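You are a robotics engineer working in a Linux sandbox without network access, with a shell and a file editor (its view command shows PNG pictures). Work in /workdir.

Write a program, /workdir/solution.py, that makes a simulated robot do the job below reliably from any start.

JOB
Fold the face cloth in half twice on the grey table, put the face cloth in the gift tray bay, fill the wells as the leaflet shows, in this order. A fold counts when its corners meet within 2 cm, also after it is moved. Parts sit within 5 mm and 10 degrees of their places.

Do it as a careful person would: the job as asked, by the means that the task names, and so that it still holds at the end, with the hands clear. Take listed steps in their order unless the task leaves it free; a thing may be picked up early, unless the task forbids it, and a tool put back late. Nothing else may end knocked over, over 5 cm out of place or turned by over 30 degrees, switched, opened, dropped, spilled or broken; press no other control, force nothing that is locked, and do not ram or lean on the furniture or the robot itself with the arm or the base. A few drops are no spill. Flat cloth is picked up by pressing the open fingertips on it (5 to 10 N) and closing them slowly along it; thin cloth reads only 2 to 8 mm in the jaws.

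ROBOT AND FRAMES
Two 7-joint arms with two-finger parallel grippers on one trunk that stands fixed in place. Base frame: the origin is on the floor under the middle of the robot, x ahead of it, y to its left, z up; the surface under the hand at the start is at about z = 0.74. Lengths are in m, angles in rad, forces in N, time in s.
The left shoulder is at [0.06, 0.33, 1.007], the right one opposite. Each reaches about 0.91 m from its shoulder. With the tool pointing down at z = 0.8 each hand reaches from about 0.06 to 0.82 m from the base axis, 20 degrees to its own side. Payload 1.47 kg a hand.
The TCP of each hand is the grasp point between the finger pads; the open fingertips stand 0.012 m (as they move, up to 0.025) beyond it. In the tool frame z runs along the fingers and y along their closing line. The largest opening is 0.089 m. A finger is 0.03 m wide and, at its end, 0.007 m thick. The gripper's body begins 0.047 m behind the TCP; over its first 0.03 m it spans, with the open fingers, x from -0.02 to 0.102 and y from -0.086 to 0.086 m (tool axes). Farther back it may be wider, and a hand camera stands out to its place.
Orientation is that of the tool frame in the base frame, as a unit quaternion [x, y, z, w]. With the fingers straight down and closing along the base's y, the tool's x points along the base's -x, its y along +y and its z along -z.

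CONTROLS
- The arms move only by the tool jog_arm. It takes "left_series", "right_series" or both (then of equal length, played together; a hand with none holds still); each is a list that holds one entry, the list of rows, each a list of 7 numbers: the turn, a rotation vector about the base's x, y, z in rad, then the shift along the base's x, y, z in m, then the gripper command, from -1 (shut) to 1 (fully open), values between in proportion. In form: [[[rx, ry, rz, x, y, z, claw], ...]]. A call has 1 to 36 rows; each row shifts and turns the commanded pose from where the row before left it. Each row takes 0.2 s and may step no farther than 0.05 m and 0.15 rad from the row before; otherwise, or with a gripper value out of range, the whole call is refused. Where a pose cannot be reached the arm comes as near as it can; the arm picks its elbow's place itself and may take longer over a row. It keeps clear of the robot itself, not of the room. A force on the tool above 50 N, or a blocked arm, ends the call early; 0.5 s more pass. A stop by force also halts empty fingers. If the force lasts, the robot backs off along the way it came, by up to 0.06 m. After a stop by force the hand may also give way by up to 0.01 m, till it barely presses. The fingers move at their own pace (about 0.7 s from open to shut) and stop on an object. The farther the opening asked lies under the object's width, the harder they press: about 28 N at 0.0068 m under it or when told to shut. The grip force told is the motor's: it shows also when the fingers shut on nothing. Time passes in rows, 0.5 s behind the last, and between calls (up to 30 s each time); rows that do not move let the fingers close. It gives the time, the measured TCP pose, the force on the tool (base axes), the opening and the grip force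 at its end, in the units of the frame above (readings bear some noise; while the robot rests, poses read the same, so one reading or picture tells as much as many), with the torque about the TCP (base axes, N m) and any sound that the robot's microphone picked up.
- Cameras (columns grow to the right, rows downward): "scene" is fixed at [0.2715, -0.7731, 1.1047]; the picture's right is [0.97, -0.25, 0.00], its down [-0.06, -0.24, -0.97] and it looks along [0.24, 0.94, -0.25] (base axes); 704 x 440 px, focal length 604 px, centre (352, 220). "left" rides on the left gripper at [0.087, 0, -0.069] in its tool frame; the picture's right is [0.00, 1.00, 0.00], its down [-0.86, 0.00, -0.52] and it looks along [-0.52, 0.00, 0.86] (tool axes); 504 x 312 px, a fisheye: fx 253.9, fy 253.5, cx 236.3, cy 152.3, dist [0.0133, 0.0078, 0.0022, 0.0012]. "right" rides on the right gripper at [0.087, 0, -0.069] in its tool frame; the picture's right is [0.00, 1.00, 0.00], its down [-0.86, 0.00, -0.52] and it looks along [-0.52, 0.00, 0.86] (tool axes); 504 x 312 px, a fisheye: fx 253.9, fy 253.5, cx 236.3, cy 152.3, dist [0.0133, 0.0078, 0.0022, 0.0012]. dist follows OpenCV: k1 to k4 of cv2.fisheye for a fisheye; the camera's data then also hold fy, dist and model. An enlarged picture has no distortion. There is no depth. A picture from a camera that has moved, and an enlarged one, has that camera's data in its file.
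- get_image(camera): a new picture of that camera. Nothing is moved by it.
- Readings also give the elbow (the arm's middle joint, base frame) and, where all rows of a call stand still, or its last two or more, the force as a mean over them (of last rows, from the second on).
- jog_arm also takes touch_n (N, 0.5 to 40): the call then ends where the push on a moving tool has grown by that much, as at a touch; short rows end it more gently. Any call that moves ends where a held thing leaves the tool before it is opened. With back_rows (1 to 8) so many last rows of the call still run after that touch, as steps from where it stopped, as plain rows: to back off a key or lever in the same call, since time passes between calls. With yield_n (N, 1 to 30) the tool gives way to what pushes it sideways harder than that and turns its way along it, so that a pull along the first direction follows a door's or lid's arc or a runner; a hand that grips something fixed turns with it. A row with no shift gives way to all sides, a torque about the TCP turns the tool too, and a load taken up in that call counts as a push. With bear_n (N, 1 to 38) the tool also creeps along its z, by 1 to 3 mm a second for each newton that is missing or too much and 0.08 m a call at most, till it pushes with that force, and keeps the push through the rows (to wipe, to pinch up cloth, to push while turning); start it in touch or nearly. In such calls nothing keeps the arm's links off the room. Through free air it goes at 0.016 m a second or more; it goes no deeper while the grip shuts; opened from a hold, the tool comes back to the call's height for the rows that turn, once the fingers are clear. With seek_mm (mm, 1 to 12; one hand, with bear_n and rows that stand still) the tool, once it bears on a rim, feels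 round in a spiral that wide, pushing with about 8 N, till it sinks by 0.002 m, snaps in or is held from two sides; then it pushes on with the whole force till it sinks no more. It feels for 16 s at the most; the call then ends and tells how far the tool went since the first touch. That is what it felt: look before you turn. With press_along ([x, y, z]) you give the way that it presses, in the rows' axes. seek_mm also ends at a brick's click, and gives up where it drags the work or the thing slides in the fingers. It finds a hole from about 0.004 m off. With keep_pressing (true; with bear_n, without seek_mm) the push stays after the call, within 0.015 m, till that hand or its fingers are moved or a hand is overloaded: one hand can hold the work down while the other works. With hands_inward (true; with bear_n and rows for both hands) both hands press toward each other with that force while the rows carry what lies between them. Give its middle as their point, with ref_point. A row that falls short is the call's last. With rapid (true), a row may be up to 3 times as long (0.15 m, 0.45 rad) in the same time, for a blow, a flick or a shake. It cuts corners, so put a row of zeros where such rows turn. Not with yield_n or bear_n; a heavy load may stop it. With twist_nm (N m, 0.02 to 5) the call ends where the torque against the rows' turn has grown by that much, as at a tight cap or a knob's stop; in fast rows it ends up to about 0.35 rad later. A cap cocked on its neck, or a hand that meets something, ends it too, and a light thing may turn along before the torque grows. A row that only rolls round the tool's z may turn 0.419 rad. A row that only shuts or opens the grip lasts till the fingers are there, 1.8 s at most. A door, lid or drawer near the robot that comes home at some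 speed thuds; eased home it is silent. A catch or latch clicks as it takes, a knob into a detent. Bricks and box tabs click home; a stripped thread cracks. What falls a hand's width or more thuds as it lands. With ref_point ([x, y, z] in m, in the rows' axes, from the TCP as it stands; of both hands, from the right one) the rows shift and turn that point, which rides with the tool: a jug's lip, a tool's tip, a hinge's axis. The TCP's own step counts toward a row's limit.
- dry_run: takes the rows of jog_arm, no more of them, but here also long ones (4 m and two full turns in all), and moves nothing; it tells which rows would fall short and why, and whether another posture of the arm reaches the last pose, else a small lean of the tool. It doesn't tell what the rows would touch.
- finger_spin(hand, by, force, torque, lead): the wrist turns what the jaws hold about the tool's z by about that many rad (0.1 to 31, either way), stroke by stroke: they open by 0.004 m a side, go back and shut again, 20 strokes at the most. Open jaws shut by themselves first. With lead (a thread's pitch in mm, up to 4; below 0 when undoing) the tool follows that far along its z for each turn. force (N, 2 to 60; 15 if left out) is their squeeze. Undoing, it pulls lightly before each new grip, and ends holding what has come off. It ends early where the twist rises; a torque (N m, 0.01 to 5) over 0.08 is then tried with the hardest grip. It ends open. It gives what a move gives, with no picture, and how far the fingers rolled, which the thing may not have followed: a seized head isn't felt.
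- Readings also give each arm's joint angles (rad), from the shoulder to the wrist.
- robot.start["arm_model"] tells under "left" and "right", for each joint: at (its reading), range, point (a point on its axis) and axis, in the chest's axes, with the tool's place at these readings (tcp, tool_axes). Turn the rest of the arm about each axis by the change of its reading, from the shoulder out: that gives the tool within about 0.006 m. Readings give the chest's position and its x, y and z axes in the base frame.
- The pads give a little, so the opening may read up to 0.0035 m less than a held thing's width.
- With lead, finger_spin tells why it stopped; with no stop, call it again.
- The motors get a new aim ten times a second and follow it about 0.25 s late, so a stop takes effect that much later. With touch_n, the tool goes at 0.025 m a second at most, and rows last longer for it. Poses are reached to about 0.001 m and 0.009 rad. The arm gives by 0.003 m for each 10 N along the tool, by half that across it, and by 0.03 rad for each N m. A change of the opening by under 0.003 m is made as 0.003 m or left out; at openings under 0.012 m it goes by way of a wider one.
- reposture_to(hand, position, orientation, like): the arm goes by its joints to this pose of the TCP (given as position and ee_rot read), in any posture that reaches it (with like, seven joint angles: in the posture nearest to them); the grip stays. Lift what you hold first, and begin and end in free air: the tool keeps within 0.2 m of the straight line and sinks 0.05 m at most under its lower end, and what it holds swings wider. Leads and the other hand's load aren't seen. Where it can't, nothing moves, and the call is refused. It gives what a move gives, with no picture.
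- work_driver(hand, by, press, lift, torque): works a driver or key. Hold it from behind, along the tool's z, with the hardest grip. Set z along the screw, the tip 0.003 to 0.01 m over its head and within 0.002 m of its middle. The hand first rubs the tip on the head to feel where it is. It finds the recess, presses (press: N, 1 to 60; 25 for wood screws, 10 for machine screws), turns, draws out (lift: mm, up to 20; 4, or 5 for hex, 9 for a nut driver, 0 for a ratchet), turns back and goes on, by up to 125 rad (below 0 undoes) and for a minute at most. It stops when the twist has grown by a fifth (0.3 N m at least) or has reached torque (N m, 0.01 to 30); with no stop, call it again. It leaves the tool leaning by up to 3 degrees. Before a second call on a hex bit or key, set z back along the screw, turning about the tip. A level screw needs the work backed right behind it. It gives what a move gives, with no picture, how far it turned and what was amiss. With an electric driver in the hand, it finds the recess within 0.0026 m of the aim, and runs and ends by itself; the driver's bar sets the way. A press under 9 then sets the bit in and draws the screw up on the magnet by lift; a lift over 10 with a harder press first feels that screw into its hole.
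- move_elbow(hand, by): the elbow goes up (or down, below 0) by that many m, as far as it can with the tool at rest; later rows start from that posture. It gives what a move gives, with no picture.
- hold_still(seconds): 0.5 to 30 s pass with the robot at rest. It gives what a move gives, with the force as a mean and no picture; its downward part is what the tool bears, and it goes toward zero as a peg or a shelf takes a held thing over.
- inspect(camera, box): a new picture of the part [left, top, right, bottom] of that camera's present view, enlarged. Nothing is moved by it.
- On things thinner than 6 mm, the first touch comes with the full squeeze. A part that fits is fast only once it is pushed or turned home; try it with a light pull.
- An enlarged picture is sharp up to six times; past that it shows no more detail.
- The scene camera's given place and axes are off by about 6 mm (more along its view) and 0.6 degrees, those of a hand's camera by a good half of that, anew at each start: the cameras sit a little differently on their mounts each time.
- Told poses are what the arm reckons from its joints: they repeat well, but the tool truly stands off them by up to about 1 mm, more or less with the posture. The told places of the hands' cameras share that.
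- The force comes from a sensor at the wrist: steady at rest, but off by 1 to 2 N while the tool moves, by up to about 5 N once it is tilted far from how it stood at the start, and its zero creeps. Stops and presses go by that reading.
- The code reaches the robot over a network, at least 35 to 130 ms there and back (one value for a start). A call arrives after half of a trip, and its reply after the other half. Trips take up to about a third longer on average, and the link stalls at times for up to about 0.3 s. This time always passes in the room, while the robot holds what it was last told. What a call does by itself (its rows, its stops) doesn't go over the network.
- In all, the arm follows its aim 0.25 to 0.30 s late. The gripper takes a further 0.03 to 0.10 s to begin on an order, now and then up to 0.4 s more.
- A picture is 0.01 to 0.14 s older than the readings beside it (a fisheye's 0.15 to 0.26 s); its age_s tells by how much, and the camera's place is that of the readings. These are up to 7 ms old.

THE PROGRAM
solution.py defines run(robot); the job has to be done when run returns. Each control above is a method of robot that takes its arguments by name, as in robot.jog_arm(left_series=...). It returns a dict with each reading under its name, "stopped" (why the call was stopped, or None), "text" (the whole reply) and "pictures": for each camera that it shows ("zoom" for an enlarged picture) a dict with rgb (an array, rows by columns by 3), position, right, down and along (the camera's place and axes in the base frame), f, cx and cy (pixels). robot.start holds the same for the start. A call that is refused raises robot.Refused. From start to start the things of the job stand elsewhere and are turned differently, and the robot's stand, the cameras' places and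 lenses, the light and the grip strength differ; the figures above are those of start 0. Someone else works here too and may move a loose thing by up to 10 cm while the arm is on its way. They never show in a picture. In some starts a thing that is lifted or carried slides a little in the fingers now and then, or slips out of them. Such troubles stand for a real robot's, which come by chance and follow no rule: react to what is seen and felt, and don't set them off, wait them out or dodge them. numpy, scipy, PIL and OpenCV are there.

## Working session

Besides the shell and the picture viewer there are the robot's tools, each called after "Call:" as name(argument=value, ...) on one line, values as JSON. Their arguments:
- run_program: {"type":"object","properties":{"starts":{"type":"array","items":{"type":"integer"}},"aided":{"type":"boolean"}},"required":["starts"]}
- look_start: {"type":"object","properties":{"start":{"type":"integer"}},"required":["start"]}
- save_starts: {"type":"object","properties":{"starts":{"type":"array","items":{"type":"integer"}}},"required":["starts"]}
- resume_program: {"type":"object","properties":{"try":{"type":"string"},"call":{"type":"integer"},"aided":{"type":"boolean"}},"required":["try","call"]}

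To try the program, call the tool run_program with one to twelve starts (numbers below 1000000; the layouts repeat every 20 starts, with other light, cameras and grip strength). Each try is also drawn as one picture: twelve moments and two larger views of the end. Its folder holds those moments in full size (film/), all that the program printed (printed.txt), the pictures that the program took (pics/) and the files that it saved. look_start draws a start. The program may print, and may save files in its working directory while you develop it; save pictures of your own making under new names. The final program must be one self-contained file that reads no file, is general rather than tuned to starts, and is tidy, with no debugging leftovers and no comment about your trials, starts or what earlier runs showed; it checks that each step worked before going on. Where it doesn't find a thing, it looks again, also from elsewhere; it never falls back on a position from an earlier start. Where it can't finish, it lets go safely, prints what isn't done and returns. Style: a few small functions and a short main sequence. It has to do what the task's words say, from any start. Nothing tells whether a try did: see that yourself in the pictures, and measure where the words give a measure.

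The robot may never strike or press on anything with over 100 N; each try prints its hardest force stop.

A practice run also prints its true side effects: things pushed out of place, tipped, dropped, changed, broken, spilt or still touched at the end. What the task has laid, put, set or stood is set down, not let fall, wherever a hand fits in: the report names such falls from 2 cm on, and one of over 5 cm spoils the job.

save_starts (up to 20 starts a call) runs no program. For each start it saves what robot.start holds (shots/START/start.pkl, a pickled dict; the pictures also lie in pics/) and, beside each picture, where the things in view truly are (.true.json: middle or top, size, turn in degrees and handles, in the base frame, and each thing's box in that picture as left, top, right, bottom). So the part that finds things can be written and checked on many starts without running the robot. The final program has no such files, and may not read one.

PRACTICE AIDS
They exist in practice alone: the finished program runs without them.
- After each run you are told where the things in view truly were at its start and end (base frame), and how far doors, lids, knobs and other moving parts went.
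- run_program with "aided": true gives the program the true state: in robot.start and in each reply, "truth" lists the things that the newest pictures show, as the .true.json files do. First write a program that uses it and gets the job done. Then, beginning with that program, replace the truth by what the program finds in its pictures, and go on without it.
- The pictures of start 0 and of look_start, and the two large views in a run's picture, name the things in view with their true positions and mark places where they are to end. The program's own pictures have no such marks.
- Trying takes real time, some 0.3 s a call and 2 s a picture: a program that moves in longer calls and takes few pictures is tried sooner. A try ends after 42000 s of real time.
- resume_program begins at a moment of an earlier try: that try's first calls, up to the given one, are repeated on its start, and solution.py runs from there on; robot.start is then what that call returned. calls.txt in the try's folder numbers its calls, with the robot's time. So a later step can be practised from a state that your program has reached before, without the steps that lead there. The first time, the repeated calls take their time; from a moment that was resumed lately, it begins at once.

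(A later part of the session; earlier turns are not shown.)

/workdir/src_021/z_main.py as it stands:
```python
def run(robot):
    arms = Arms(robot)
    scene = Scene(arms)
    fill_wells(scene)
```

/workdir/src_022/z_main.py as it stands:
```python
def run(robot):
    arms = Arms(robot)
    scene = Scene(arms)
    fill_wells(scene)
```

```bash
cd /workdir; cat src/e_stray.py src/z_main.py
```

```text
# ---------------------------------------------------------------- seeing a part that fell

Stray = namedtuple("Stray", "kind middle axis")  # the axis runs from the foot to the top


def kind_map(picture, kind, known):
    """Per pixel: the colour's logarithm, and whether it is that of such a part's body and of its cap; nan on known parts."""
    hue, saturation, brightness = cv2.split(cv2.cvtColor(np.nan_to_num(picture["rgb"]), cv2.COLOR_RGB2HSV))
    table = np.percentile(brightness[saturation < 0.2], 65)
    body = cap = (saturation < 0.2) & (brightness > min(1.2 * table, (table + 230) / 2))
    if kind == "vial":
        body, cap = 0.7 * body + (is_brown(hue, saturation, brightness) & (saturation > 0.6)), brightness < 0.55 * table
    elif kind != "balm":
        body = cap = is_soap(kind, hue, saturation)
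    layers = np.dstack([np.log(picture["rgb"] + 10), body, cap]).astype(np.float32)
    layers[np.isnan(picture["rgb"][..., 0])] = np.nan
    bodies = [at_height(at, (TABLE + top) / 2) + rims(radius + 2 * MM, top - TABLE) for at, radius, top in known]
    return without(dict(picture, rgb=layers), bodies)


def read(picture, points):
    """What a picture holds at points in space; nan outside it."""
    uv, (rows, columns) = np.rint(pixels(picture, points)).astype(int), picture["rgb"].shape[:2]
    inside = (uv >= 0).all(-1) & (uv < [columns, rows]).all(-1)
    return np.where(inside[..., None], picture["rgb"][uv[..., 1] % rows, uv[..., 0] % columns], np.nan)


def likeness(maps, shape, middles, axes, slack):
    """For many poses of a part, how well (up to 1) its outline and colours agree with the pictures."""
    levels = np.r_[np.tile(np.linspace(0.05, 0.95, 8), 2), np.zeros(5), np.ones(5)][:, None]
    arc = np.radians([30, 60, 90, 120, 150])
    around = np.r_[np.zeros(8), np.full(8, np.pi), -arc, arc][:, None]
    radii, scores = np.where(levels < 0.76, shape.width / 2, shape.top), []
    for picture in maps:
        sight = middles - picture["position"]
        side = unit(np.cross(axes, sight))
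        outer = np.cross(side, axes) * -np.sign((axes * sight).sum(-1, keepdims=True))
        spokes = np.cos(around) * side[:, None] + np.sin(around) * outer[:, None]
        core, inner, beyond = (read(picture, middles[:, None] + (levels - 0.5) * (shape.height + 2 * grown) * axes[:, None]
                                    + (radii + grown) * spokes) for grown in (-6 * MM, -slack, slack))
        colour = np.where(levels[:, 0] < 0.76, core[..., 3], core[..., 4]) * (1 - 0.7 * beyond[..., 3])
        edge = dist(inner[..., :3], beyond[..., :3])
        scores.append(np.nan_to_num(colour * (edge + 0.05) / (edge + 0.3), nan=0.2).mean(1))
    return np.mean(scores, 0)


def half_height(shape, axes):
    """How far a part reaches below its middle."""
    return abs(axes[..., 2]) * shape.height / 2 + dist(axes[..., :2], 0) * shape.width / 2


def fit_stray(pictures, kind, near, known):
    """The pose of a part that lies anyhow within 0.1 of a place, off the `known` parts; and how well it fits."""
    shape, maps, chance = SHAPES[kind], [kind_map(picture, kind, known) for picture in pictures], np.random.default_rng(0)
    middles = np.vstack([at_height(grid(near, 0.1)[::3, ::3], TABLE + z).reshape(-1, 3) for z in np.arange(0.009, 0.07, 0.005)])
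    shown = np.array([read(picture, middles)[:, 3] for picture in maps])
    middles = middles[((shown > 0).sum(0) >= 2) & ~(shown == 0).any(0)]
    if not len(middles):
        return None, 0
    middles, axes = chance.choice(middles, 3000), chance.normal(size=(3000, 3))
    for spread in np.geomspace(0.5, 0.02, 14):
        axes = unit(axes)
        middles[:, 2] = np.maximum(middles[:, 2], TABLE + half_height(shape, axes))
        scores = likeness(maps, shape, middles, axes, (1 + 5 * spread) * MM)
        best = np.argsort(-scores)[:100]
        stray = Stray(kind, middles[best[0]], axes[best[0]])
        middles, axes = (np.tile(kept[best], (12, 1)) + np.r_[np.zeros((100, 3)), chance.normal(0, size * spread, (1100, 3))]
                         for kept, size in ((middles, 0.014), (axes, 0.8)))
        axes[-200:] *= -1
    return stray, scores.max()


def find_stray(scene, kind, spots):
    """Looks round each spot in turn for a part that is not among the known ones. None if there is none."""
    scene.arms.asked["right"] = OPEN
    for spot in spots:
        stray, score = fit_stray(scene.all_round(spot), kind, spot, scene.standing())
        if score > 0.35 and dist(stray.middle[:2], spot) > 0.05:
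            spot = stray.middle[:2]
            stray, score = fit_stray(scene.all_round(spot), kind, spot, scene.standing())
        if score > 0.42 and stray.middle[1] > scene.tray[1] - 0.15:
            return stray
    return None


def shows_boss(picture, xy):
    """Whether the soap at a place shows the raised middle of its top side."""
    return roundness([picture], grid(xy, 0.03), TABLE + SOAP.height, 0.0075)[26:35, 26:35].max() > 0.25


def cap_side(picture, middle, axis):
    """1 if a lying balm's cap lies toward `axis`, else -1: the cap's edge shows as a thin dark line."""
    strip = grid((0, 0), (0.024, 0.005))
    light = colours(picture, middle[:2] + strip[..., :1] * axis[:2] + strip[..., 1:] * toward(heading(axis) + 90), TABLE + BALM.width)
    line = np.median(cv2.morphologyEx(light.mean(2), cv2.MORPH_BLACKHAT, np.ones((5, 1))), 1)
    return 1 if line[-12:-3].max() > line[3:12].max() else -1


def settled(scene, stray):
    """The exact pose of a part that stands or lies on the bare table; None if it leans or rests on something."""
    shape = SHAPES[stray.kind]
    axis = UP * np.sign(stray.axis[2]) if abs(stray.axis[2]) > 0.7 else unit(stray.axis * [1, 1, 0])
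    middle = at_height(stray.middle[:2], TABLE + half_height(shape, axis))
    if off_tray(scene.tray, middle[:2]) < shape.width / 2 or axis @ stray.axis < 0.85 or stray.middle[2] > middle[2] + 0.01:
        return None
    picture = scene.arms.look("right", middle + half_height(shape, axis) * UP, 20, 0.17, 0.05)
    if shape is SOAP and axis[2]:
        axis = UP if shows_boss(picture, middle[:2]) else -UP
    elif shape is BALM:
        axis = UP if axis[2] else axis * cap_side(picture, middle, axis)
    return Stray(stray.kind, middle, axis)


# ---------------------------------------------------------------- putting a fallen part right

TURNING_LEANS = (-30, 60)


def turning_room(scene, xy, facing):
    """How much room the hand has to tip a part over at places of the table; below 0 where it does not reach."""
    body = [[x, y, -back] for x in (-0.03, 0.04, 0.11) for y in (-0.06, 0, 0.06) for back in (0.07, 0.11, 0.15)]
    turns = [tool(facing, lean) for lean in np.linspace(*TURNING_LEANS, 4)]
    points = np.vstack([np.r_[finger_points(turn, 0.055), body @ turn.T] for turn in turns] + [rims(0.012, 0.08, tool(facing)[:, 0])])
    reached = [all(in_reach("right", tips_at(at, TABLE, turn), turn, 0.02) for turn in turns[::3]) for at in xy]
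    room = scene.room(at_height(xy, TABLE + 0.012)[:, None] + points)
    return np.minimum(room, xy[:, 0] - scene.edge - 0.04) - np.logical_not(reached)


def turning_place(scene, near):
    """The place and facing with most room for tipping a part over."""
    xy = grid((scene.edge + 0.115, scene.tray[1] + 0.15), (0.05, 0.21))[::15, ::15].reshape(-1, 2)
    merits = {facing: np.minimum(turning_room(scene, xy, facing), 0.03) - 0.01 * dist(xy, near) - 2e-4 * abs(facing - 80)
              for facing in range(65, 121, 15)}
    facing = max(merits, key=lambda facing: merits[facing].max())
    return xy[merits[facing].argmax()], facing


def take(scene, stray, tips, turn):
    """Closes the fingers on a part with their tips at a point, or as low as they get. Gives its middle in the tool frame."""
    arms, shape = scene.arms, SHAPES[stray.kind]
    opening, grasp = shape.width + 0.018, tips - turn[:, 2] * tip_length(shape.width)
    arms.travel(right=Via(at_height(grasp[:2], TABLE + 0.14), turn, opening))
    arms.move({"right": [Via(at_height(grasp[:2], grasp[2] + 0.04), turn), Via()]})
    if arms.move({"right": [Via(grasp, turn)]}, touch_n=3):
        arms.move({"right": [Via(arms.pose("right")[0] + (MM + tip_length(shape.width) - tip_length(opening)) * UP)]})
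    arms.move({"right": [Via(opening=0.0), Via()]})
    tcp, turn = arms.pose("right")
    return (stray.middle - tcp) @ turn * [1, 0, 1] if holds(arms, shape) else None


def best_hold(scene, stray):
    """The place of the fingertips and the turn that take a part across its axis with most room."""
    shape, upright = SHAPES[stray.kind], abs(stray.axis[2]) > 0.75
    depth = 0.003 if shape is SOAP else 0.0 if upright else shape.width / 2 + 0.003

    def hold(facing, shift):
        turn = tool(facing, min(least_lean("right", stray.middle[:2], TABLE + 0.03, facing), 30))
        turn = within_reach("right", Via(tips_at(stray.middle[:2], TABLE + 0.02, turn), turn), stray.middle).turn
        tips = stray.middle + shift * stray.axis + 0.015 * turn[2, 0] * at_height(toward(facing), 1)
        room = scene.room(tips + finger_points(turn, shape.width + 0.018))
        return min(room, 0.006) - 0.1 * abs(shift) - 0.02 * turn[2, 2], tips - depth * UP, turn

    facings = range(-70, 121, 10) if upright else [f for f in heading(stray.axis) + np.arange(-360, 361, 180) if -90 < f < 130]
    shifts = (0,) if upright or shape is SOAP else (-0.02, -0.01, 0, 0.01 * (shape is BALM))
    return max((hold(facing, shift) for facing in facings for shift in shifts), key=lambda way: way[0])[1:]


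def move_aside(scene, stray):
    """Takes a part as it lies and lays it where it can be tipped over. Gives the place where it is let go."""
    arms, shape = scene.arms, SHAPES[stray.kind]
    (tips, turn), (xy, facing) = best_hold(scene, stray), turning_place(scene, stray.middle[:2])
    middle = take(scene, stray, tips, turn)
    if middle is not None:
        slope = np.degrees(np.arctan2(stray.axis[2], stray.axis[:2] @ toward(facing_and_lean(turn)[0])))
        lean = np.clip(facing_and_lean(turn)[1] - ((slope + 45) % 90 - 45) * (shape is not SOAP), -5, 45)
        turns = turns_to(arms, tool(facing, lean), 8 + int(dist(xy, stray.middle[:2]) / 0.022))
        load = np.r_[finger_points(turn, shape.width) + tips - stray.middle, rims(shape.width / 2, shape.height, stray.axis)] @ turn
        route = low_route(scene, np.array([load @ t.T for t in turns]), stray.middle[:2], xy)
        way = [foot_at(middle, place[:2], place[2] + 0.005, t) for place, t in zip(route, turns)]
        if follow(scene, shape, middle, [Via(arms.pose("right")[0] + 0.02 * UP)] + way):
            arms.move({"right": [foot_at(middle, xy, TABLE, turns[-1])]}, touch_n=3)
    let_go(arms, shape)
    return stray.middle[:2] if middle is None else foot_place(arms, middle)[:2]


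def tip_over(scene, stray, facing):
    """Turns a part by a right angle, toward `facing` or away from it, so that its top rises. Gives its new pose or None."""
    arms, shape = scene.arms, SHAPES[stray.kind]
    way = 1 if stray.axis[2] or stray.axis[:2] @ toward(facing) > 0 else -1
    (first, last), ahead = TURNING_LEANS[::way], way * at_height(toward(facing), 0)
    axis = ahead if stray.axis[2] else UP
    before, after = half_height(shape, stray.axis), half_height(shape, axis)
    below, behind = (min(height - 0.002 - 0.015 * abs(np.sin(np.radians(lean))), 0.01) for height, lean in ((before, first), (after, last)))
    middle = take(scene, stray, stray.middle - below * UP - behind * ahead, tool(facing, first))
    arc = [] if middle is None else [
        foot_at(middle, stray.middle[:2], TABLE + 0.007 + before * np.cos(a) + after * np.sin(a), tool(facing, lean))
        for a, lean in np.linspace((0, first), (np.pi / 2, last), 7)]
    turned = arc and follow(scene, shape, middle, arc)
    if turned:
        arms.move({"right": [Via(arc[-1].tcp - 0.012 * UP, arc[-1].turn)]}, touch_n=2)
    let_go(arms, shape)
    return Stray(stray.kind, at_height(stray.middle[:2], TABLE + after), axis) if turned else None


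def stand_up(scene, kind, spots):
    """Finds a part round one of some spots and stands it upright on the table. Tells whether it stands."""
    for _ in range(7):
        stray = find_stray(scene, kind, spots)
        if stray is None:
            return False
        level = settled(scene, stray)
        if level is not None and level.axis[2] > 0:
            scene.parts.append(Part(kind, level.middle[:2]))
            return True
        facings = [] if level is None else (80, 95, 65, 110) if level.axis[2] else [heading(level.axis) % 180]
        facings = [f for f in facings if 50 < f < 130 and turning_room(scene, level.middle[None, :2], f)[0] > 0.004]
        place = stray.middle[:2] if facings else move_aside(scene, level or stray)
        while facings and level is not None and level.axis[2] < 1:
            level = tip_over(scene, level, facings[0])
        spots = [place, *spots]
    return False


def tidy_up(scene):
    """Looks at everything afresh. Parts in new places are examined, and those astray are stood on the table again."""
    known = scene.parts
    scene.note_tray()
    scene.note_wells()
    scene.note_parts(scene.overview())
    for part in [p for p in scene.parts if all(p.kind != old.kind or dist(p.at, old.at) > 0.012 for old in known)]:
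        scene.parts = [p for p in scene.parts if p is not part]
        if not stand_up(scene, part.kind, [part.at]):
            scene.parts.append(part)
    spots = [scene.tray[:2], *np.c_[np.full(3, scene.edge + 0.1), scene.tray[1] + [-0.04, 0.13, 0.3]],
             on_tray(scene.tray, BAY_MIDDLE), scene.tray[:2] + [-0.08, 0.36]]
    for kind in scene.missing():
        stand_up(scene, kind, scene.lost[:1] + spots)
    scene.lost = []


def clear_room(scene, below_y):
    """Moves the parts that would stand in the way of the folding further to the right."""
    for _ in range(10):
        in_way = [p for p in scene.parts if p.at[1] > below_y + 0.06 * (SHAPES[p.kind] is SOAP)]
        if not in_way:
            return
        part = min(in_way, key=lambda p: p.at[1])
        foot = pick(scene, part, least_lean("right", part.at, TABLE + 0.03, outward("right", part.at)))
        if foot is None or not set_down(scene, part.kind, foot, free_spot(scene, part.at, below_y - 0.01)):
            tidy_up(scene)


# ---------------------------------------------------------------- the job

def let_go_safely(arms):
    """Lowers what the hands hold till it rests, opens them and lifts them clear."""
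    for hand in SHOULDER:
        if arms.asked[hand] == 0:
            arms.move({hand: [Via(at_height(arms.pose(hand)[0][:2], TABLE + 0.035))]}, touch_n=3)
            release(arms, [hand], max(0.04, arms.width(hand) + 0.01))
    for hand in SHOULDER:
        tcp, _ = arms.pose(hand)
        arms.move({hand: [Via(at_height(tcp[:2], max(tcp[2], TABLE + 0.2)))]})
    arms.move({hand: [arms.halfway(hand, REST[hand]), REST[hand]] for hand in SHOULDER})


def attempt(arms, step, *arguments):
    """Runs a step. If it runs into trouble, says so, lets go safely and gives None."""
    try:
        return step(*arguments)
    except (Trouble, arms.robot.Refused) as trouble:
        print(f"{step.__name__}: {trouble}")
        let_go_safely(arms)
        return None


def fill_wells(scene):
    """Fills the wells in the leaflet's order, tidying up after each mishap, and checks them all at the end."""
    failures = dict.fromkeys(WELLS, 0)
    for _ in range(3):
        for well in WELLS:
            while well not in scene.filled and failures[well] < 5:
                if not attempt(scene.arms, fill, scene, well):
                    failures[well] += 1
                    attempt(scene.arms, tidy_up, scene)
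        attempt(scene.arms, scene.note_wells)
        if len(scene.filled) == len(WELLS):
            return


def run(robot):
    arms = Arms(robot)
    scene = attempt(arms, Scene, arms) or attempt(arms, Scene, arms)
    if scene is None:
        return print("Not done: nothing was begun, as the table could not be surveyed.")
    if not any(attempt(arms, cloth_into_bay, scene) for _ in range(2)):
        print("Not done: the face cloth does not lie folded in the bay.")
    fill_wells(scene)
    for well in WELLS:
        if well not in scene.filled:
            print(f"Not done: a well lacks its part ({well.kind}).")
    let_go_safely(arms)
```

```bash
cd /workdir; cat src/f_cloth.py
```

```text
# ---------------------------------------------------------------- seeing the cloth

SIDE = 0.275
Corner = namedtuple("Corner", "at inward index doubt")
Cloth = namedtuple("Cloth", "outline middle along length width folds ragged")


def cloth_outline(picture, near, within, z=TABLE + 0.004):
    """The outline of the largest yellow patch: anticlockwise, a point for each mm. None if there is no large one."""
    xy = grid(near, within)
    red, green, blue = np.moveaxis(np.nan_to_num(colours(picture, xy, z)), 2, 0)
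    yellow = (red - blue > 0.28 * (red + 10)) & (green - blue > 0.62 * (red - blue)) & (green - blue < 1.5 * (red - blue))
    mask = cv2.morphologyEx(yellow.astype(np.uint8), cv2.MORPH_CLOSE, np.ones((3, 3)))
    contour = max(cv2.findContours(mask, cv2.RETR_EXTERNAL, cv2.CHAIN_APPROX_NONE)[0], key=cv2.contourArea, default=None)
    if contour is None or cv2.contourArea(contour) < 3000:
        return None
    line = gaussian_filter1d(xy[contour[:, 0, 1], contour[:, 0, 0]], 1.5, axis=0, mode="wrap")
    line = line[::int(np.sign(cross(line, np.roll(line, -1, 0)).sum()))]
    length = np.cumsum(dist(line, np.roll(line, 1, 0)))
    return np.transpose([np.interp(np.arange(0, length[-1], MM), length, c, period=length[-1]) for c in line.T])


def straight(points):
    """Middle, direction and roughness of a run of points."""
    middle = points.mean(0)
    _, spread, axes = np.linalg.svd(points - middle, full_matrices=False)
    return middle, axes[0] * np.sign(axes[0] @ (points[-1] - points[0])), spread[1] / np.sqrt(len(points))


def find_corners(outline):
    """The corners of an outline. The cloth's own are sharp and square with straight sides: they leave little doubt."""
    def opening(u, v):
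        return np.degrees(np.arctan2(cross(u, v), (u * v).sum(-1))) % 360

    angles = opening(np.roll(outline, -18, 0) - outline, np.roll(outline, 18, 0) - outline)
    corners = []
    for index in np.flatnonzero((angles < 135) & (-angles == maximum_filter1d(-angles, 31, mode="wrap"))):
        (p, u, rough_u), (q, v, rough_v) = (straight(outline[(index + way * np.arange(6, 45)) % len(outline)]) for way in (1, -1))
        if 25 < opening(u, v) < 150:
            tip = p + u * cross(q - p, v) / cross(u, v)
            blunt = dist(outline, tip).min()
            doubt = abs(opening(u, v) - 90) / 15 + blunt / 0.004 + max(rough_u, rough_v) / MM
            corners.append(Corner(tip if blunt < 0.006 else outline[index], heading(u + v), index, doubt))
    return corners


def corner_near(outline, xy, within):
    corners = [c for c in find_corners(outline) if dist(c.at, xy) < within] if outline is not None else []
    return min(corners, key=lambda c: c.doubt, default=None)


def corner_pair(outline):
    """Two of the cloth's own corners with their whole edge lying open, the cloth to the left of it; or None."""
    corners = [c for c in find_corners(outline) if c.doubt < 2.6]
    pairs = []
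    for a, b in permutations(corners, 2):
        length, angle = (b.index - a.index) % len(outline) * MM, heading(b.at - a.at)
        askew = max(abs(wrap(a.inward - angle - 45)), abs(wrap(b.inward - angle - 135)))
        if 0.7 * SIDE < length < 1.15 * SIDE and dist(a.at, b.at) > 0.6 * SIDE and askew < 55:
            pairs.append((a.doubt + b.doubt + abs(wrap(angle - 80)) / 45 + abs(length - SIDE) / 0.04, a, b))
    return min(pairs, key=lambda pair: pair[0])[1:] if pairs else None


def inner_edge(picture, outline):
    """How far inside its outline the cloth shows the dark edge of a layer."""
    xy = grid(outline.mean(0), 0.18)
    light = np.nan_to_num(colours(picture, xy, TABLE + 0.015))[..., :2].mean(2)
    dark = light < 0.94 * cv2.morphologyEx(light, cv2.MORPH_CLOSE, np.ones((9, 9))) - 1
    inside = cv2.fillPoly(np.zeros(dark.shape, np.uint8), [np.rint((outline - xy[0, 0]) / MM).astype(np.int32)[:, ::-1]], 1)
    return np.sort(cv2.distanceTransform(inside, cv2.DIST_L2, 3) * dark, axis=None)[-25] * MM


def as_cloth(picture, outline, along):
    """The rectangle that the cloth fits, its length about `along` if it is square, and how often it is folded."""
    steps = np.roll(outline, -10, 0) - outline
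    angle = np.degrees(np.angle(np.sum((steps[:, 0] + 1j * steps[:, 1]) ** 4))) / 4
    angle += 90 * np.round(wrap(along - angle) / 90)
    axes = toward(np.array([angle, angle + 90]))
    low, high = np.percentile(outline @ axes.T, [6, 94], axis=0)
    length, width = high - low
    if width > 1.5 * length:
        return as_cloth(picture, outline, (angle + 90) % 180)
    filled = cross(outline, np.roll(outline, -1, 0)).sum() / 2 / np.prod(np.ptp(outline @ axes.T, axis=0))
    fits = [filled > 0.85 and abs(length - SIDE / folds) < 0.022 and abs(width - SIDE / 2) < 0.018 for folds in (1, 2)]
    return Cloth(outline, (low + high) / 2 @ axes, angle, length, width, int(np.dot(fits, (1, 2))), inner_edge(picture, outline) > 0.028)


def look_at_cloth(scene, near, along):
    """The cloth as seen from straight above. It is looked for round `near`, then further afield."""
    scene.arms.asked["left"] = OPEN
    for spot in (near, (0.5, 0.4), (0.55, 0.1), (0.65, 0.3), (0.5, -0.1)):
        for _ in range(3):
            picture = scene.arms.look("left", at_height(spot, TABLE), outward("left", spot) / 2, 0.42, 0.28, 25, 5)
            outline = cloth_outline(picture, spot, 0.27, TABLE + 0.01)
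            if outline is None:
                break
            if abs(outline - spot).max() < 0.23:
                scene.note_cloth(outline)
                return as_cloth(picture, outline, along)
            spot = (outline.min(0) + outline.max(0)) / 2
    raise Trouble("the face cloth was not found")


# ---------------------------------------------------------------- folding the cloth

CORNER_INSET, CORNER_GAP = 0.02, 0.04
CORNER_LEAN = {"left": 0, "right": 30}
CORNER_BACK = {"left": (0.027, 0.010), "right": (0.047, 0.023)}
END_INSET, END_GAP, END_BACK = 0.028, 0.044, (0.064, 0.0045)
OVERHANG = 0.031


def fingers_at(xy, height, turn, opening=None):
    """The Via that puts the lowest edge of the fingertips over xy, at a height above the table."""
    low_edge = 0.012 * unit(turn[:2, 0]) * (turn[2, 0] > 0.15)
    return Via(tips_at(xy + low_edge, TABLE + height, turn, opening or 0.01), turn, opening)


def reaching(hand, xy, height, facing, lean=0):
    """A turn of the hand, leaning at least by `lean`, in which it reaches a place."""
    return tool(facing, max(lean, least_lean(hand, xy + 0.012 * toward(facing), TABLE + height, facing)))


def pinch(arms, hand, xy, turn, gap, force=7, top=0.012):
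    """Presses the open fingertips on the cloth and closes them along it. Tells whether cloth is in the jaws."""
    arms.move({hand: [fingers_at(xy, top + 0.03, turn, gap), fingers_at(xy, top, turn, gap), Via()]})
    arms.move({hand: [fingers_at(xy, -0.01, turn, gap)]}, touch_n=5)
    arms.move({hand: [Via(), Via(opening=0.0), Via()]}, bear_n=force, press_along=[0, 0, -1])
    return has_cloth(arms, hand)


def has_cloth(arms, hand):
    return arms.width(hand) > 0.0012


def release(arms, hands, gap):
    arms.move({hand: [Via(opening=gap), Via(), Via(arms.pose(hand)[0] + 0.09 * UP)] for hand in hands})


def release_toward(arms, angle, sweep=0.0):
    """Opens the left pinch toward an angle, where the cloth ends. The rear finger stays: it would drag the cloth back."""
    stages = ((0, 0, 0.014), (0.007, 0, None), (0.014, 0, 0.029), (0.021, 0, 0.044), (0.021, 0, 0.056), (0.021, 0.005, None),
              (0.021 + sweep, 0.012, None), (0.021 + sweep, 0.08, None))
    tcp, _ = arms.pose("left")
    arms.move({"left": [Via(tcp + at_height(shift * toward(angle), rise), None, gap) for shift, rise, gap in stages]}, step=0.025)


def drag(scene, outline, about, shift, twist):
    """Slides the cloth by its leading part, so that the point `about` moves by `shift` and the rest trails flat."""
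    arms, contour = scene.arms, outline.astype(np.float32)
    spots = grid(outline.mean(0), 0.15)[::5, ::5].reshape(-1, 2)
    depth = np.array([cv2.pointPolygonTest(contour, tuple(spot), True) for spot in spots])
    start = spots[((spots - about) @ unit(shift) - 3 * np.maximum(0.035 - depth, 0)).argmax()]
    end = about + shift + dist(start, about) * toward(heading(start - about) + twist)
    end[0] = max(end[0], scene.edge + 0.04)
    facing = heading(end - start) % 180 - 90
    turn = reaching("left", start, 0, facing)
    arms.travel(left=fingers_at(start, 0.12, turn, 0.05))
    if pinch(arms, "left", start, turn, 0.05, top=0.04):
        arms.move({"left": [fingers_at(start + 0.1 * (end - start), 0.03, turn),
                            fingers_at(end, 0.025, reaching("left", end, 0, facing + twist))]}, step=0.035)
    release(arms, ["left"], 0.05)
    return outline.mean(0) + end - start


def shake_out(scene, outline, start):
    """Hangs the cloth from its likeliest corner and trails it over the table, which brings other corners to light."""
    arms, middle = scene.arms, outline.mean(0)
    tip = outline[dist(outline, middle).argmax()]
    corners = [c for c in find_corners(outline) if c.at[0] > scene.edge + 0.01 and off_tray(scene.tray, c.at) > 0.03]
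    corner = min(corners + [Corner(tip, heading(middle - tip), 0, 9)], key=lambda c: c.doubt)
    xy = corner.at + CORNER_INSET * toward(corner.inward)
    turn = reaching("left", xy, 0, corner.inward % 180 - 90)
    arms.travel(left=fingers_at(xy, 0.12, turn, CORNER_GAP))
    if pinch(arms, "left", xy, turn, CORNER_GAP, top=0.03):
        stations = (((-0.03, 0), 0.36), ((-0.02, 0.1), 0.27), ((0.01, 0.22), 0.13), ((0.04, 0.33), 0.015))
        way = [fingers_at(xy, 0.05, turn), fingers_at((xy + middle) / 2, 0.25, turn)]
        arms.move({"left": way + [fingers_at(start + shift, height, tool(-15)) for shift, height in stations]}, step=0.04)
    release(arms, ["left"], CORNER_GAP)
    return start + [0, 0.15]


def corner_turn(hand, xy, height, angle=90, lean=0):
    """How a hand stands at its end of an edge that runs at `angle`: it closes along its corner's diagonal."""
    return reaching(hand, xy, height, angle - (135 if hand == "left" else 45), max(lean, CORNER_LEAN[hand]))


def corner_hold(hand, xy, height, angle=90, lean=0, opening=None):
    return fingers_at(xy, height, corner_turn(hand, xy, height, angle, lean), opening)


def can_take(scene, right, left):
    angle = heading(left.at - right.at)
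    return (abs(wrap(angle - 85)) < 30 and off_tray(scene.tray, right.at) > 0.04 and
            all(corner.at[0] > scene.edge + 0.02 and
                facing_and_lean(corner_turn(hand, corner.at + CORNER_INSET * toward(corner.inward), 0, angle))[1] < 50
                for hand, corner in (("right", right), ("left", left))))


def take_corners(arms, right, left):
    """Pinches up a corner with each hand, after a close look at it. Tells whether both are held."""
    corners, angle = {"right": right, "left": left}, heading(left.at - right.at)
    arms.travel(**{hand: corner_hold(hand, c.at, 0.14, angle, opening=CORNER_GAP) for hand, c in corners.items()})
    arms.move({hand: [corner_hold(hand, c.at + CORNER_INSET * toward(c.inward), 0.055, angle, opening=CORNER_GAP), Via()]
               for hand, c in corners.items()})
    for hand, corner in corners.items():
        picture = arms.picture(hand, at_height(corner.at, TABLE), 0.08)
        corner = corner_near(cloth_outline(picture, corner.at, 0.1), corner.at, 0.02)
        if corner is None:
            return False
        xy = corner.at + CORNER_INSET * toward(corner.inward)
        if not pinch(arms, hand, xy, corner_turn(hand, xy, 0, angle), CORNER_GAP):
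            return False
    return True


def spread(start, span, *stations, lean=0):
    """The ways of both hands, `span` apart, through stations given as (distance ahead of `start`, height)."""
    return {hand: [corner_hold(hand, start + [x, span * (hand == "left")], height, lean=lean) for x, height in stations]
            for hand in SHOULDER}


def both_hold(arms):
    return all(has_cloth(arms, hand) for hand in SHOULDER)


def lay_lower_half(arms, start):
    """Hangs the cloth taut from the held corners and lays its lower half on the table, from `start` toward the robot.
    Gives the distance of the hands and the places of the lower corners, or None."""
    span = 0.75 * SIDE
    rise = {hand: [Via(arms.pose(hand)[0] + 0.03 * UP)] + way for hand, way in spread(start, span, (0, 0.15), (0.03, 0.29)).items()}
    if arms.move(rise, step=0.04) or not both_hold(arms):
        return None
    before = arms.pose("left")[0]
    taut = arms.move({"left": [Via(before + [0, 0.07, 0])]}, touch_n=2)
    span += arms.pose("left")[0][1] - before[1] - 0.005
    if not taut or not both_hold(arms):
        return None
    arms.move(spread(start, span, (0.04, 0.255), (-0.04, 0.21), (-0.11, 0.15), (-0.185, 0.085)), step=0.03)
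    arms.move(spread(start, span, (-0.14, 0.095), (-0.11, 0.09), (-0.11, 0.09), lean=15), step=0.03)
    lower = {}
    for hand in SHOULDER:
        xy = start + [0.015, span + 0.014 if hand == "left" else -0.014]
        corner = corner_near(cloth_outline(arms.picture(hand, at_height(xy, TABLE), 0.1), xy, 0.1), xy, 0.05)
        if corner is None or not both_hold(arms):
            return None
        lower[hand] = corner.at
    return span, lower


def first_fold(arms, start):
    """Brings the held corners down on the lower ones and lets go; if those cannot be laid out, at least well on the table."""
    laid = lay_lower_half(arms, start) or both_hold(arms) and lay_lower_half(arms, start)
    if not laid:
        arms.move(spread(start, 0.75 * SIDE, (0, 0.1), (0.04, 0.04)), step=0.03)
        return release(arms, SHOULDER, CORNER_GAP)
    span, lower = laid
    angle = heading(lower["left"] - lower["right"])
    ahead, inward = toward(angle - 90), {"right": toward(angle), "left": -toward(angle)}
    goal = {hand: lower[hand] - back * ahead + inset * inward[hand] for hand, (back, inset) in CORNER_BACK.items()}
    excess = max(dist(*goal.values()) - span - 0.006, 0)
    arms.move({hand: [corner_hold(hand, goal[hand] + excess / 2 * inward[hand] - back * ahead, height, angle)
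                      for back, height in ((0.025, 0.06), (0.005, 0.03), (0, 0.012))] for hand in goal}, step=0.025)
    release(arms, SHOULDER, 0.018)


def open_and_fold(scene, cloth, start):
    """One step toward the first fold: shakes the cloth out, drags it within reach or folds it. Gives its new place."""
    arms, pair = scene.arms, corner_pair(cloth.outline)
    if pair is None:
        return shake_out(scene, cloth.outline, start)
    if not can_take(scene, *pair):
        twist = np.clip(wrap(80 - heading(pair[1].at - pair[0].at)), -45, 45)
        return drag(scene, cloth.outline, pair[0].at, start + [-0.01, -0.015] - pair[0].at, twist)
    if take_corners(arms, *pair):
        first_fold(arms, start)
    else:
        release(arms, SHOULDER, CORNER_GAP)
    arms.travel(right=REST["right"])
    return start + [-0.05, 0.12]


def second_fold(arms, strip):
    """Pinches both layers in the middle of the strip's right end, and turns that over onto the left end."""
    ahead, turn = toward(strip.along), reaching("left", strip.middle, 0.08, strip.along - 90)
    start = strip.middle - ahead * (strip.length / 2 - END_INSET)
    end = strip.middle + ahead * (strip.length / 2 - END_BACK[0]) + END_BACK[1] * toward(strip.along - 90)
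    arms.travel(left=fingers_at(start, 0.1, turn, END_GAP))
    for force in (7, 9, 10):
        if pinch(arms, "left", start, turn, END_GAP + (force - 7) * 2 * MM, force) and arms.width("left") > 0.0076:
            arc = [fingers_at(start + (end - start) * (2 * s + 1 - np.cos(np.pi * s)) / 4,
                              0.008 + 0.08 * np.sin(np.pi * s) + 0.02 * s, turn) for s in np.arange(1, 11) / 10]
            arms.move({"left": arc}, step=0.035)
            return release_toward(arms, strip.along, 0.035)
        release_toward(arms, strip.along + 180)


def smooth(arms, square):
    """Brushes over the folded cloth toward its open side, which turns over an end that lies folded back."""
    ahead, turn = toward(square.along), reaching("left", square.middle, 0, square.along - 90)
    stations = ((-0.035, 0.1), (-0.035, 0.045), (-0.015, 0.029), (0.07, 0.027), (0.08, 0.09))
    way = [fingers_at(square.middle + shift * ahead, height, turn, 0.014) for shift, height in stations]
    arms.travel(left=way[0])
    arms.move({"left": way[1:]}, step=0.025)


def slide(arms, square, goal, facing, twist):
    """Slides the folded cloth under the open fingertips till its middle is at `goal`, and turns it by `twist`."""
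    turn, there = reaching("left", square.middle, 0, facing), reaching("left", goal, 0, facing + twist)
    arms.travel(left=fingers_at(square.middle, 0.12, turn, OPEN))
    arms.move({"left": [fingers_at(square.middle, 0.04, turn, OPEN), Via()]})
    arms.move({"left": [fingers_at(square.middle, -0.005, turn, OPEN)]}, touch_n=3)
    height = arms.pose("left")[0][2] - fingers_at(square.middle, 0, turn, OPEN).tcp[2]
    arms.move({"left": [fingers_at(goal, height, there, OPEN), Via()]}, step=0.025, swing=0.12, bear_n=3, press_along=[0, 0, -1])
    arms.move({"left": [Via(arms.pose("left")[0] + 0.07 * UP)]})


def lower_finger_at(xy, height, turn, opening=0.0):
    """The Via that puts the tip of a rolled hand's lower finger over xy, at a height above the table."""
    gap = max(opening, 0.01)
    return Via(at_height(xy, TABLE + height) + turn @ [0, gap / 2, -tip_length(gap)], turn, opening)


def take_open_side(scene, square):
    """Clamps all layers where the cloth's open side juts out over the table's edge. Tells whether they are held."""
    arms, turn = scene.arms, tool(90, 0, 60)
    xy = np.array([scene.edge - 0.008, (square.middle + toward(square.along) * square.length / 2)[1]])
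    arms.travel(left=fingers_at(xy - [0.02, 0], 0.14, tool(90), 0.075))
    way = [lower_finger_at(xy - [back, 0], height, turn, 0.075) for back, height in ((0.05, 0.04), (0.05, -0.03), (0, -0.03), (0, -0.006))]
    if not arms.move({"left": way}, step=0.03) and arms.arrived("left", way[-1]):
        arms.move({"left": [lower_finger_at(xy, -0.003, turn, gap) for gap in (0.06, 0.045, 0.03, 0.015, 0, 0, 0)]})
        if arms.width("left") > 0.0075:
            return True
    arms.move({"left": [way[-1], *way[1::-1], fingers_at(xy, 0.14, tool(90), 0.075)]}, step=0.03)
    return False


def lay_in_bay(scene):
    """Lifts the clamped cloth off the table and lays it in the bay, its fold first."""
    arms, here = scene.arms, scene.arms.pose("left")[0][:2]

    def over_bay(along, height, roll):
        xy = on_tray(scene.tray, np.add(BAY_MIDDLE, (0, along)))
        return within_reach("left", lower_finger_at(xy, height, tool(scene.tray[2], 0, roll)), at_height(xy, TABLE + height))

    way = [lower_finger_at(here + [ahead, 0], height, tool(90, 0, roll))
           for ahead, height, roll in ((0.025, 0.04, 50), (0.055, 0.095, 35), (0.1, 0.15, 20))]
    way += [over_bay(*station) for station in ((0.22, 0.15, 20), (-0.055, 0.145, 25), (-0.055, 0.145, 25))]
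    if not arms.move({"left": way}, step=0.03) and has_cloth(arms, "left"):
        stations = ((-0.055, 0.115, 28), (-0.03, 0.095, 37), (0.005, 0.065, 46), (0.031, 0.04, 50), (0.036, 0.028, 50))
        arms.move({"left": [over_bay(*station) for station in stations] + [Via()]}, step=0.025)
    tcp, turn = arms.pose("left")
    free = tcp + 0.013 * turn[:, 1]
    arms.move({"left": [Via(free, None, 0.036), Via(), Via(free - 0.05 * turn[:, 2]), Via(free - 0.06 * turn[:, 2] + 0.06 * UP)]}, step=0.02)


def make_room(scene, start):
    """Accounts for all parts, lifting the cloth aside if one may be under it, and clears them off the folding place."""
    cloth = look_at_cloth(scene, start + [0.06, 0.04], 90)
    if scene.missing():
        scene.arms.travel(left=REST["left"])
        scene.note_parts(scene.overview() + scene.all_round(scene.tray[:2] + [-0.18, 0.28]))
    if scene.missing():
        scene.arms.travel(right=REST["right"])
        scene.lost = [cloth.middle]
        cloth = look_at_cloth(scene, shake_out(scene, cloth.outline, start + [0, 0.13]), 90)
    scene.arms.travel(left=REST["left"])
    if scene.missing():
        tidy_up(scene)
    clear_room(scene, start[1] - 0.12)
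    scene.arms.travel(right=REST["right"]._replace(opening=OPEN))
    return cloth.middle


def cloth_into_bay(scene):
    """Looks at the cloth and takes the step that is due, till it lies folded twice in the middle of the bay."""
    arms = scene.arms
    start = np.array([scene.edge + 0.145, scene.tray[1] + 0.355])
    near, along, smoothed = make_room(scene, start), 90, False
    for _ in range(24):
        cloth = look_at_cloth(scene, near, along)
        near, along, bay = cloth.middle, cloth.along, on_tray(scene.tray, BAY_MIDDLE)
        brink = np.array([scene.edge + cloth.length / 2 - OVERHANG, min(0.58, start[1] + 0.39)])
        if cloth.folds == 2 and cloth.ragged and not smoothed:
            smooth(arms, cloth)
        elif cloth.folds == 0 or cloth.ragged:
            near, along = open_and_fold(scene, cloth, start), 90
        elif cloth.folds == 1:
            second_fold(arms, cloth)
        elif dist(near, bay) < 0.014:
            arms.travel(left=REST["left"])
            return True
        elif dist(near, bay) < 0.06:
            slide(arms, cloth, bay, (along + 45) % 90 - 45, (scene.tray[2] - along + 45) % 90 - 45)
        elif abs(near[0] - brink[0]) > 0.007 or abs(near[1] - brink[1]) > 0.03 or abs(wrap(along - 180)) > 8:
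            slide(arms, cloth, brink, along % 360 - 180, 180 - along % 360)
            near, along = brink, 180
        else:
            scene.note_tray()
            arms.travel(right=REST["right"])
            if take_open_side(scene, cloth):
                lay_in_bay(scene)
                near, along = on_tray(scene.tray, BAY_MIDDLE), scene.tray[2] + 90
        smoothed = cloth.ragged
    raise Trouble("the face cloth would not fold")
```

```bash
cd /workdir/runs; wc -l 023_*/log.txt; grep -v '   mv\|   pic' 023_start101/log.txt | cut -c1-170 | grep -v '!!' | head -120
```

```text
   140 023_start101/log.txt
    83 023_start103/log.txt
   133 023_start104/log.txt
  2430 023_start105/log.txt
    35 023_start106/log.txt
   131 023_start108/log.txt
    26 023_start109/log.txt
   156 023_start110/log.txt
   152 023_start111/log.txt
    90 023_start114/log.txt
   106 023_start116/log.txt
   155 023_start117/log.txt
  3637 total
24-35 t=55 fill red True
DROP 43 11 [ 0.6901 -0.1965  0.7649]
35-44 t=68 fill orange False
64-64 t=94 fit_stray 0.57 orange at [ 669 -229   29] tilt 10 head 58 | true tilt 0 yaw 81 err [ 0 -1  3]
64-64 t=94 settled None
64-68 t=104 take [0.0007 0.     0.022 ] w38.1 [-60.   0.]
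64-71 t=112 move_aside [ 0.5591 -0.2185]
77-77 t=120 fit_stray 0.54 orange at [ 482 -208   19] tilt 8 head 20 | no truth
REPOSTURE 81 right
84-84 t=131 fill orange False
REPOSTURE 102 right
REPOSTURE 107 right
110-110 t=169 fit_stray 0.48 orange at [ 483 -208   15] tilt 7 head 8 | no truth
110-112 t=172 settled orange at [ 483 -208   12] tilt 180 head -180 | no truth
112-116 t=179 take [-0.      0.      0.0212] w37.5 [100.  -0.]
112-119 t=185 move_aside [ 0.5601 -0.218 ]
125-125 t=194 fit_stray 0.70 orange at [ 492 -198   13] tilt 0 head 68 | true tilt 0 yaw -152 err [ 0 -1  1]
131-131 t=202 fit_stray 0.54 orange at [ 493 -198   13] tilt 1 head -129 | true tilt 0 yaw -152 err [ 1 -1  1]
131-133 t=204 settled orange at [ 493 -198   12] tilt 0 head 0 | true tilt 0 yaw -152 err [ 1 -1  0]
98-133 t=204 stand_up orange True
84-133 t=204 tidy_up filled 1 missing []
133-145 t=222 fill orange True
145-156 t=238 fill yellow True
156-167 t=254 fill green True
167-178 t=270 fill blue True
DROP 186 8 [ 0.5766 -0.0275  0.746 ]
178-187 t=281 fill purple False
207-207 t=306 fit_stray 0.72 purple at [565 -23  13] tilt 0 head -80 | true tilt 0 yaw -37 err [0 0 1]
207-209 t=309 settled purple at [565 -23  12] tilt 0 head 0 | true tilt 0 yaw -37 err [0 0 0]
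201-209 t=309 stand_up purple True
187-209 t=309 tidy_up filled 5 missing []
209-220 t=329 fill purple True
DROP 228 7 [ 0.6847 -0.2296  0.7659]
220-229 t=343 fill vial False
249-249 t=367 fit_stray 0.48 vial at [ 651 -235   39] tilt 148 head -80 | true tilt 0 yaw 167 err [ 1 -8 -9]
249-249 t=367 settled None
249-253 t=375 take [ 0.0007 -0.      0.0248] w24.9 [-60.   0.]
249-256 t=384 move_aside [0.5    0.0074]
REPOSTURE 258 right
261-272 t=410 fill vial True
272-272 t=410 fill vial False
292-292 t=433 fit_stray 0.38 vial at [497   1  36] tilt 22 head -71 | true tilt 0 yaw -54 err [-1  3  2]
286-292 t=433 stand_up vial False
272-292 t=433 tidy_up filled 7 missing []
REPOSTURE 294 right
292-306 t=460 fill vial True
306-317 t=478 fill balm True
DROP 325 15 [ 0.6966 -0.2313  0.7661]
317-326 t=493 fill balm False
346-346 t=519 fit_stray 0.37 balm at [ 699 -216   54] tilt 144 head 87 | true tilt 0 yaw -126 err [ 1 16  8]
REPOSTURE 348 right
355-355 t=534 fit_stray 0.42 balm at [ 700 -238   80] tilt 13 head -72 | true tilt 0 yaw -126 err [ 2 -6 34]
361-361 t=545 fit_stray 0.39 balm at [ 712 -228   51] tilt 31 head -166 | true tilt 0 yaw -126 err [14  4  5]
367-367 t=554 fit_stray 0.00 None
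373-373 t=562 fit_stray 0.00 None
REPOSTURE 375 right
382-382 t=580 fit_stray 0.00 None
388-388 t=588 fit_stray 0.00 None
394-394 t=596 fit_stray 0.20 balm at [755 333  58] tilt 46 head -170 | true tilt 0 yaw 82 err [292 404  26]
340-394 t=596 stand_up balm False
326-394 t=596 tidy_up filled 9 missing ['balm']
394-405 t=615 fill balm True
405-405 t=615 fill balm False
413 note_wells lost ['vial'] gained []
425-425 t=640 fit_stray 0.50 vial at [ 804 -236   36] tilt 3 head -109 | true tilt 0 yaw 118 err [ 1  1 -2]
431-431 t=650 fit_stray 0.63 vial at [ 803 -237   37] tilt 0 head 84 | true tilt 0 yaw 118 err [ 0  0 -1]
431-431 t=650 settled None
431-435 t=658 take [-0.0042 -0.      0.0271] w25.2 [-10.  13.]
431-438 t=667 move_aside [ 0.5156 -0.219 ]
444-444 t=675 fit_stray 0.44 vial at [ 515 -219   35] tilt 1 head -69 | true tilt 0 yaw -153 err [1 0 1]
444-446 t=678 settled vial at [ 515 -219   34] tilt 0 head 0 | true tilt 0 yaw -153 err [1 0 0]
419-446 t=678 stand_up vial True
452-452 t=686 fit_stray 0.42 balm at [ 709 -232   57] tilt 18 head -108 | true tilt 0 yaw -140 err [ 2  4 11]
458-458 t=697 fit_stray 0.28 balm at [ 711 -247   61] tilt 141 head -73 | true tilt 0 yaw -140 err [  4 -11  15]
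464-464 t=707 fit_stray 0.00 None
470-470 t=716 fit_stray 0.00 None
REPOSTURE 472 right
479-479 t=733 fit_stray 0.00 None
485-485 t=741 fit_stray 0.00 None
491-491 t=749 fit_stray 0.00 None
446-491 t=749 stand_up balm False
405-491 t=749 tidy_up filled 9 missing ['balm']
491-491 t=749 fill balm False
511-511 t=775 fit_stray 0.42 balm at [ 709 -232   57] tilt 162 head 69 | true tilt 0 yaw -140 err [ 2  4 11]
517-517 t=785 fit_stray 0.28 balm at [ 704 -231   84] tilt 143 head -71 | true tilt 0 yaw -140 err [-3  5 38]
523-523 t=794 fit_stray 0.00 None
529-529 t=803 fit_stray 0.00 None
REPOSTURE 531 right
538-538 t=820 fit_stray 0.00 None
544-544 t=828 fit_stray 0.00 None
550-550 t=835 fit_stray 0.20 balm at [750 329  66] tilt 54 head 147 | true tilt 0 yaw 81 err [ 25 566  30]
505-550 t=835 stand_up balm False
491-550 t=835 tidy_up filled 9 missing ['balm']
550-550 t=835 fill balm False
570-570 t=862 fit_stray 0.41 balm at [ 709 -232   57] tilt 162 head 69 | true tilt 0 yaw -140 err [ 2  4 11]
576-576 t=872 fit_stray 0.28 balm at [ 701 -226   92] tilt 143 head -71 | true tilt 0 yaw -140 err [-6 10 46]
582-582 t=881 fit_stray 0.00 None
588-588 t=889 fit_stray 0.00 None
REPOSTURE 590 right
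597-597 t=906 fit_stray 0.00 None
603-603 t=915 fit_stray 0.00 None
609-609 t=924 fit_stray 0.20 balm at [623 328  99] tilt 53 head -39 | true tilt 0 yaw 81 err [-65 564  63]
564-609 t=924 stand_up balm False
550-609 t=924 tidy_up filled 9 missing ['balm']
609-609 t=924 fill balm False
629-629 t=951 fit_stray 0.40 balm at [ 709 -232   57] tilt 17 head -111 | true tilt 0 yaw -140 err [ 2  4 11]
635-635 t=961 fit_stray 0.28 balm at [ 703 -228   88] tilt 36 head 108 | true tilt 0 yaw -140 err [-4  8 42]
641-641 t=970 fit_stray 0.00 None
647-647 t=978 fit_stray 0.00 None
REPOSTURE 649 right
656-656 t=995 fit_stray 0.00 None
662-662 t=1002 fit_stray 0.00 None
668-668 t=1010 fit_stray 0.18 balm at [647 314  69] tilt 151 head -137 | true tilt 0 yaw 81 err [-41 550  33]
623-668 t=1010 stand_up balm False
609-668 t=1010 tidy_up filled 9 missing ['balm']
668-668 t=1010 fill balm False
688-688 t=1037 fit_stray 0.41 balm at [ 707 -231   56] tilt 19 head -108 | true tilt 0 yaw -140 err [ 0  5 10]
694-694 t=1049 fit_stray 0.28 balm at [ 700 -226   91] tilt 143 head -69 | true tilt 0 yaw -140 err [-7 10 45]
700-700 t=1057 fit_stray 0.00 None
706-706 t=1067 fit_stray 0.00 None
```

```bash
cd /workdir; cat pp.py; cat t21.py; cat t8h.py; ls runs/023_start101 | head -30; ls runs/023_start101 | wc -l; nproc; free -g; df -h . | tail -1
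```

```text
"""pp.py cols h run/pic_*.pkl -> v/a.png"""
import sys,pickle,numpy as np,cv2
from PIL import Image
cols,h=int(sys.argv[1]),int(sys.argv[2]); ims=[]
for f in sys.argv[3:]:
    p=pickle.load(open(f,'rb'))[0]; im=np.clip(p['rgb'].astype(np.float32),0,255).astype(np.uint8)
    im=cv2.resize(im,(int(im.shape[1]*h/im.shape[0]),h),interpolation=cv2.INTER_AREA)
    cv2.putText(im,f.split('/')[-2][4:]+' '+f.split('_')[-1][:3],(3,14),0,.5,(255,0,255),1); ims.append(im)
w=max(i.shape[1] for i in ims); rows=(len(ims)+cols-1)//cols
out=np.zeros((rows*h,cols*w,3),np.uint8)
for k,i in enumerate(ims): out[k//cols*h:k//cols*h+h,k%cols*w:k%cols*w+i.shape[1]]=i
Image.fromarray(out).save('v/a.png'); print(out.shape)
import sys,time
from t8h import *
def test(files,only=None):
    L=[load(f) for f in files]; pics=[l[0] for l in L]
    T={}
    for l in L:
        for t in l[1]:
            if kind(t['name']): T[tuple(t['centre'])]=t
    T=list(T.values())
    for t in T:
        c=np.array(t['centre']); k=kind(t['name'])
        if sum(np.isfinite(P.read(p,c)[0]) for p in pics)<2: continue
        known=[(np.array(o['centre'][:2]),.02,0) for o in T if o is not t and kind(o['name'])==k]
        t0=time.time(); s,sc=P.fit_stray(pics,k,c[:2]+[.02,-.02],known)
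        s2,sc2=P.fit_stray(pics,k,c[:2]+[.02,-.02],known+[(c[:2],.03,0)])
        if s is None: print(k,'NONE'); continue
        print('%-7s true tilt %3d yaw %4d z %.3f | err %s tilt %3d head %4d score %.2f | without %.2f  %.1fs'%(k,t['tilt'],t['yaw'],c[2],np.round((s.middle-c)*1000,1),np.degrees(np.arccos(s.axis[2])),P.heading(s.axis),sc,sc2,(time.time()-t0)/2))
if __name__=='__main__':
    for s,sets in((92,[(90,92,94),(96,98,100)]),(93,[(87,92,94),(96,98,100)]),(95,[(85,87,89),(91,93,95)])):
        for n in sets: print(s,n); test(['runs/022_start%d/pic_%03d.pkl'%(s,i) for i in n])
import sys,glob,pickle,numpy as np,prog as P
from scipy.spatial.transform import Rotation as Rot
np.set_printoptions(suppress=True,linewidth=200,precision=4)
def load(f,mask=True):
    p,t,now=pickle.load(open(f,'rb')); p['rgb']=p['rgb'].astype(np.float32); h=p['hand']
    if mask and h!='scene': p=P.without_fingers(p,np.array(now[h+'_position']),Rot.from_quat(now[h+'_ee_rot']).as_matrix(),now[h+'_width'])
    return p,t,now
def table(s):
    import json
    for f in glob.glob(f'/workdir/shots/{s%20}/**/*scene*.true.json',recursive=True):
        d=json.load(open(f)); d=d if isinstance(d,list) else d.get('things',d)
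        for t in d:
            if t['name']=='grey table': return np.array(t.get('top') or t.get('centre'))[:2]
def true_tray(s): return np.r_[table(s)+[-.083,-.3695],0]
def kind(n): return 'vial' if 'vial' in n else 'balm' if 'balm' in n else n.split()[0] if 'guest' in n else None
def u8(p): return np.clip(np.nan_to_num(p['rgb'],nan=0),0,255).astype(np.uint8)[:,:,::-1].copy()
calls.txt
film
film.png
fit_064.pkl
fit_077.pkl
fit_110.pkl
fit_125.pkl
fit_131.pkl
fit_207.pkl
fit_249.pkl
fit_292.pkl
fit_346.pkl
fit_355.pkl
fit_361.pkl
fit_367.pkl
fit_373.pkl
fit_382.pkl
fit_388.pkl
fit_394.pkl
fit_425.pkl
fit_431.pkl
fit_444.pkl
fit_452.pkl
fit_458.pkl
fit_464.pkl
fit_470.pkl
fit_479.pkl
fit_485.pkl
fit_491.pkl
fit_511.pkl
355
2
               total        used        free      shared  buff/cache   available
Mem:               3           0           3           0           0           3
Swap:              0           0           0
/dev/vda        252G   16G   66G  19% /
```

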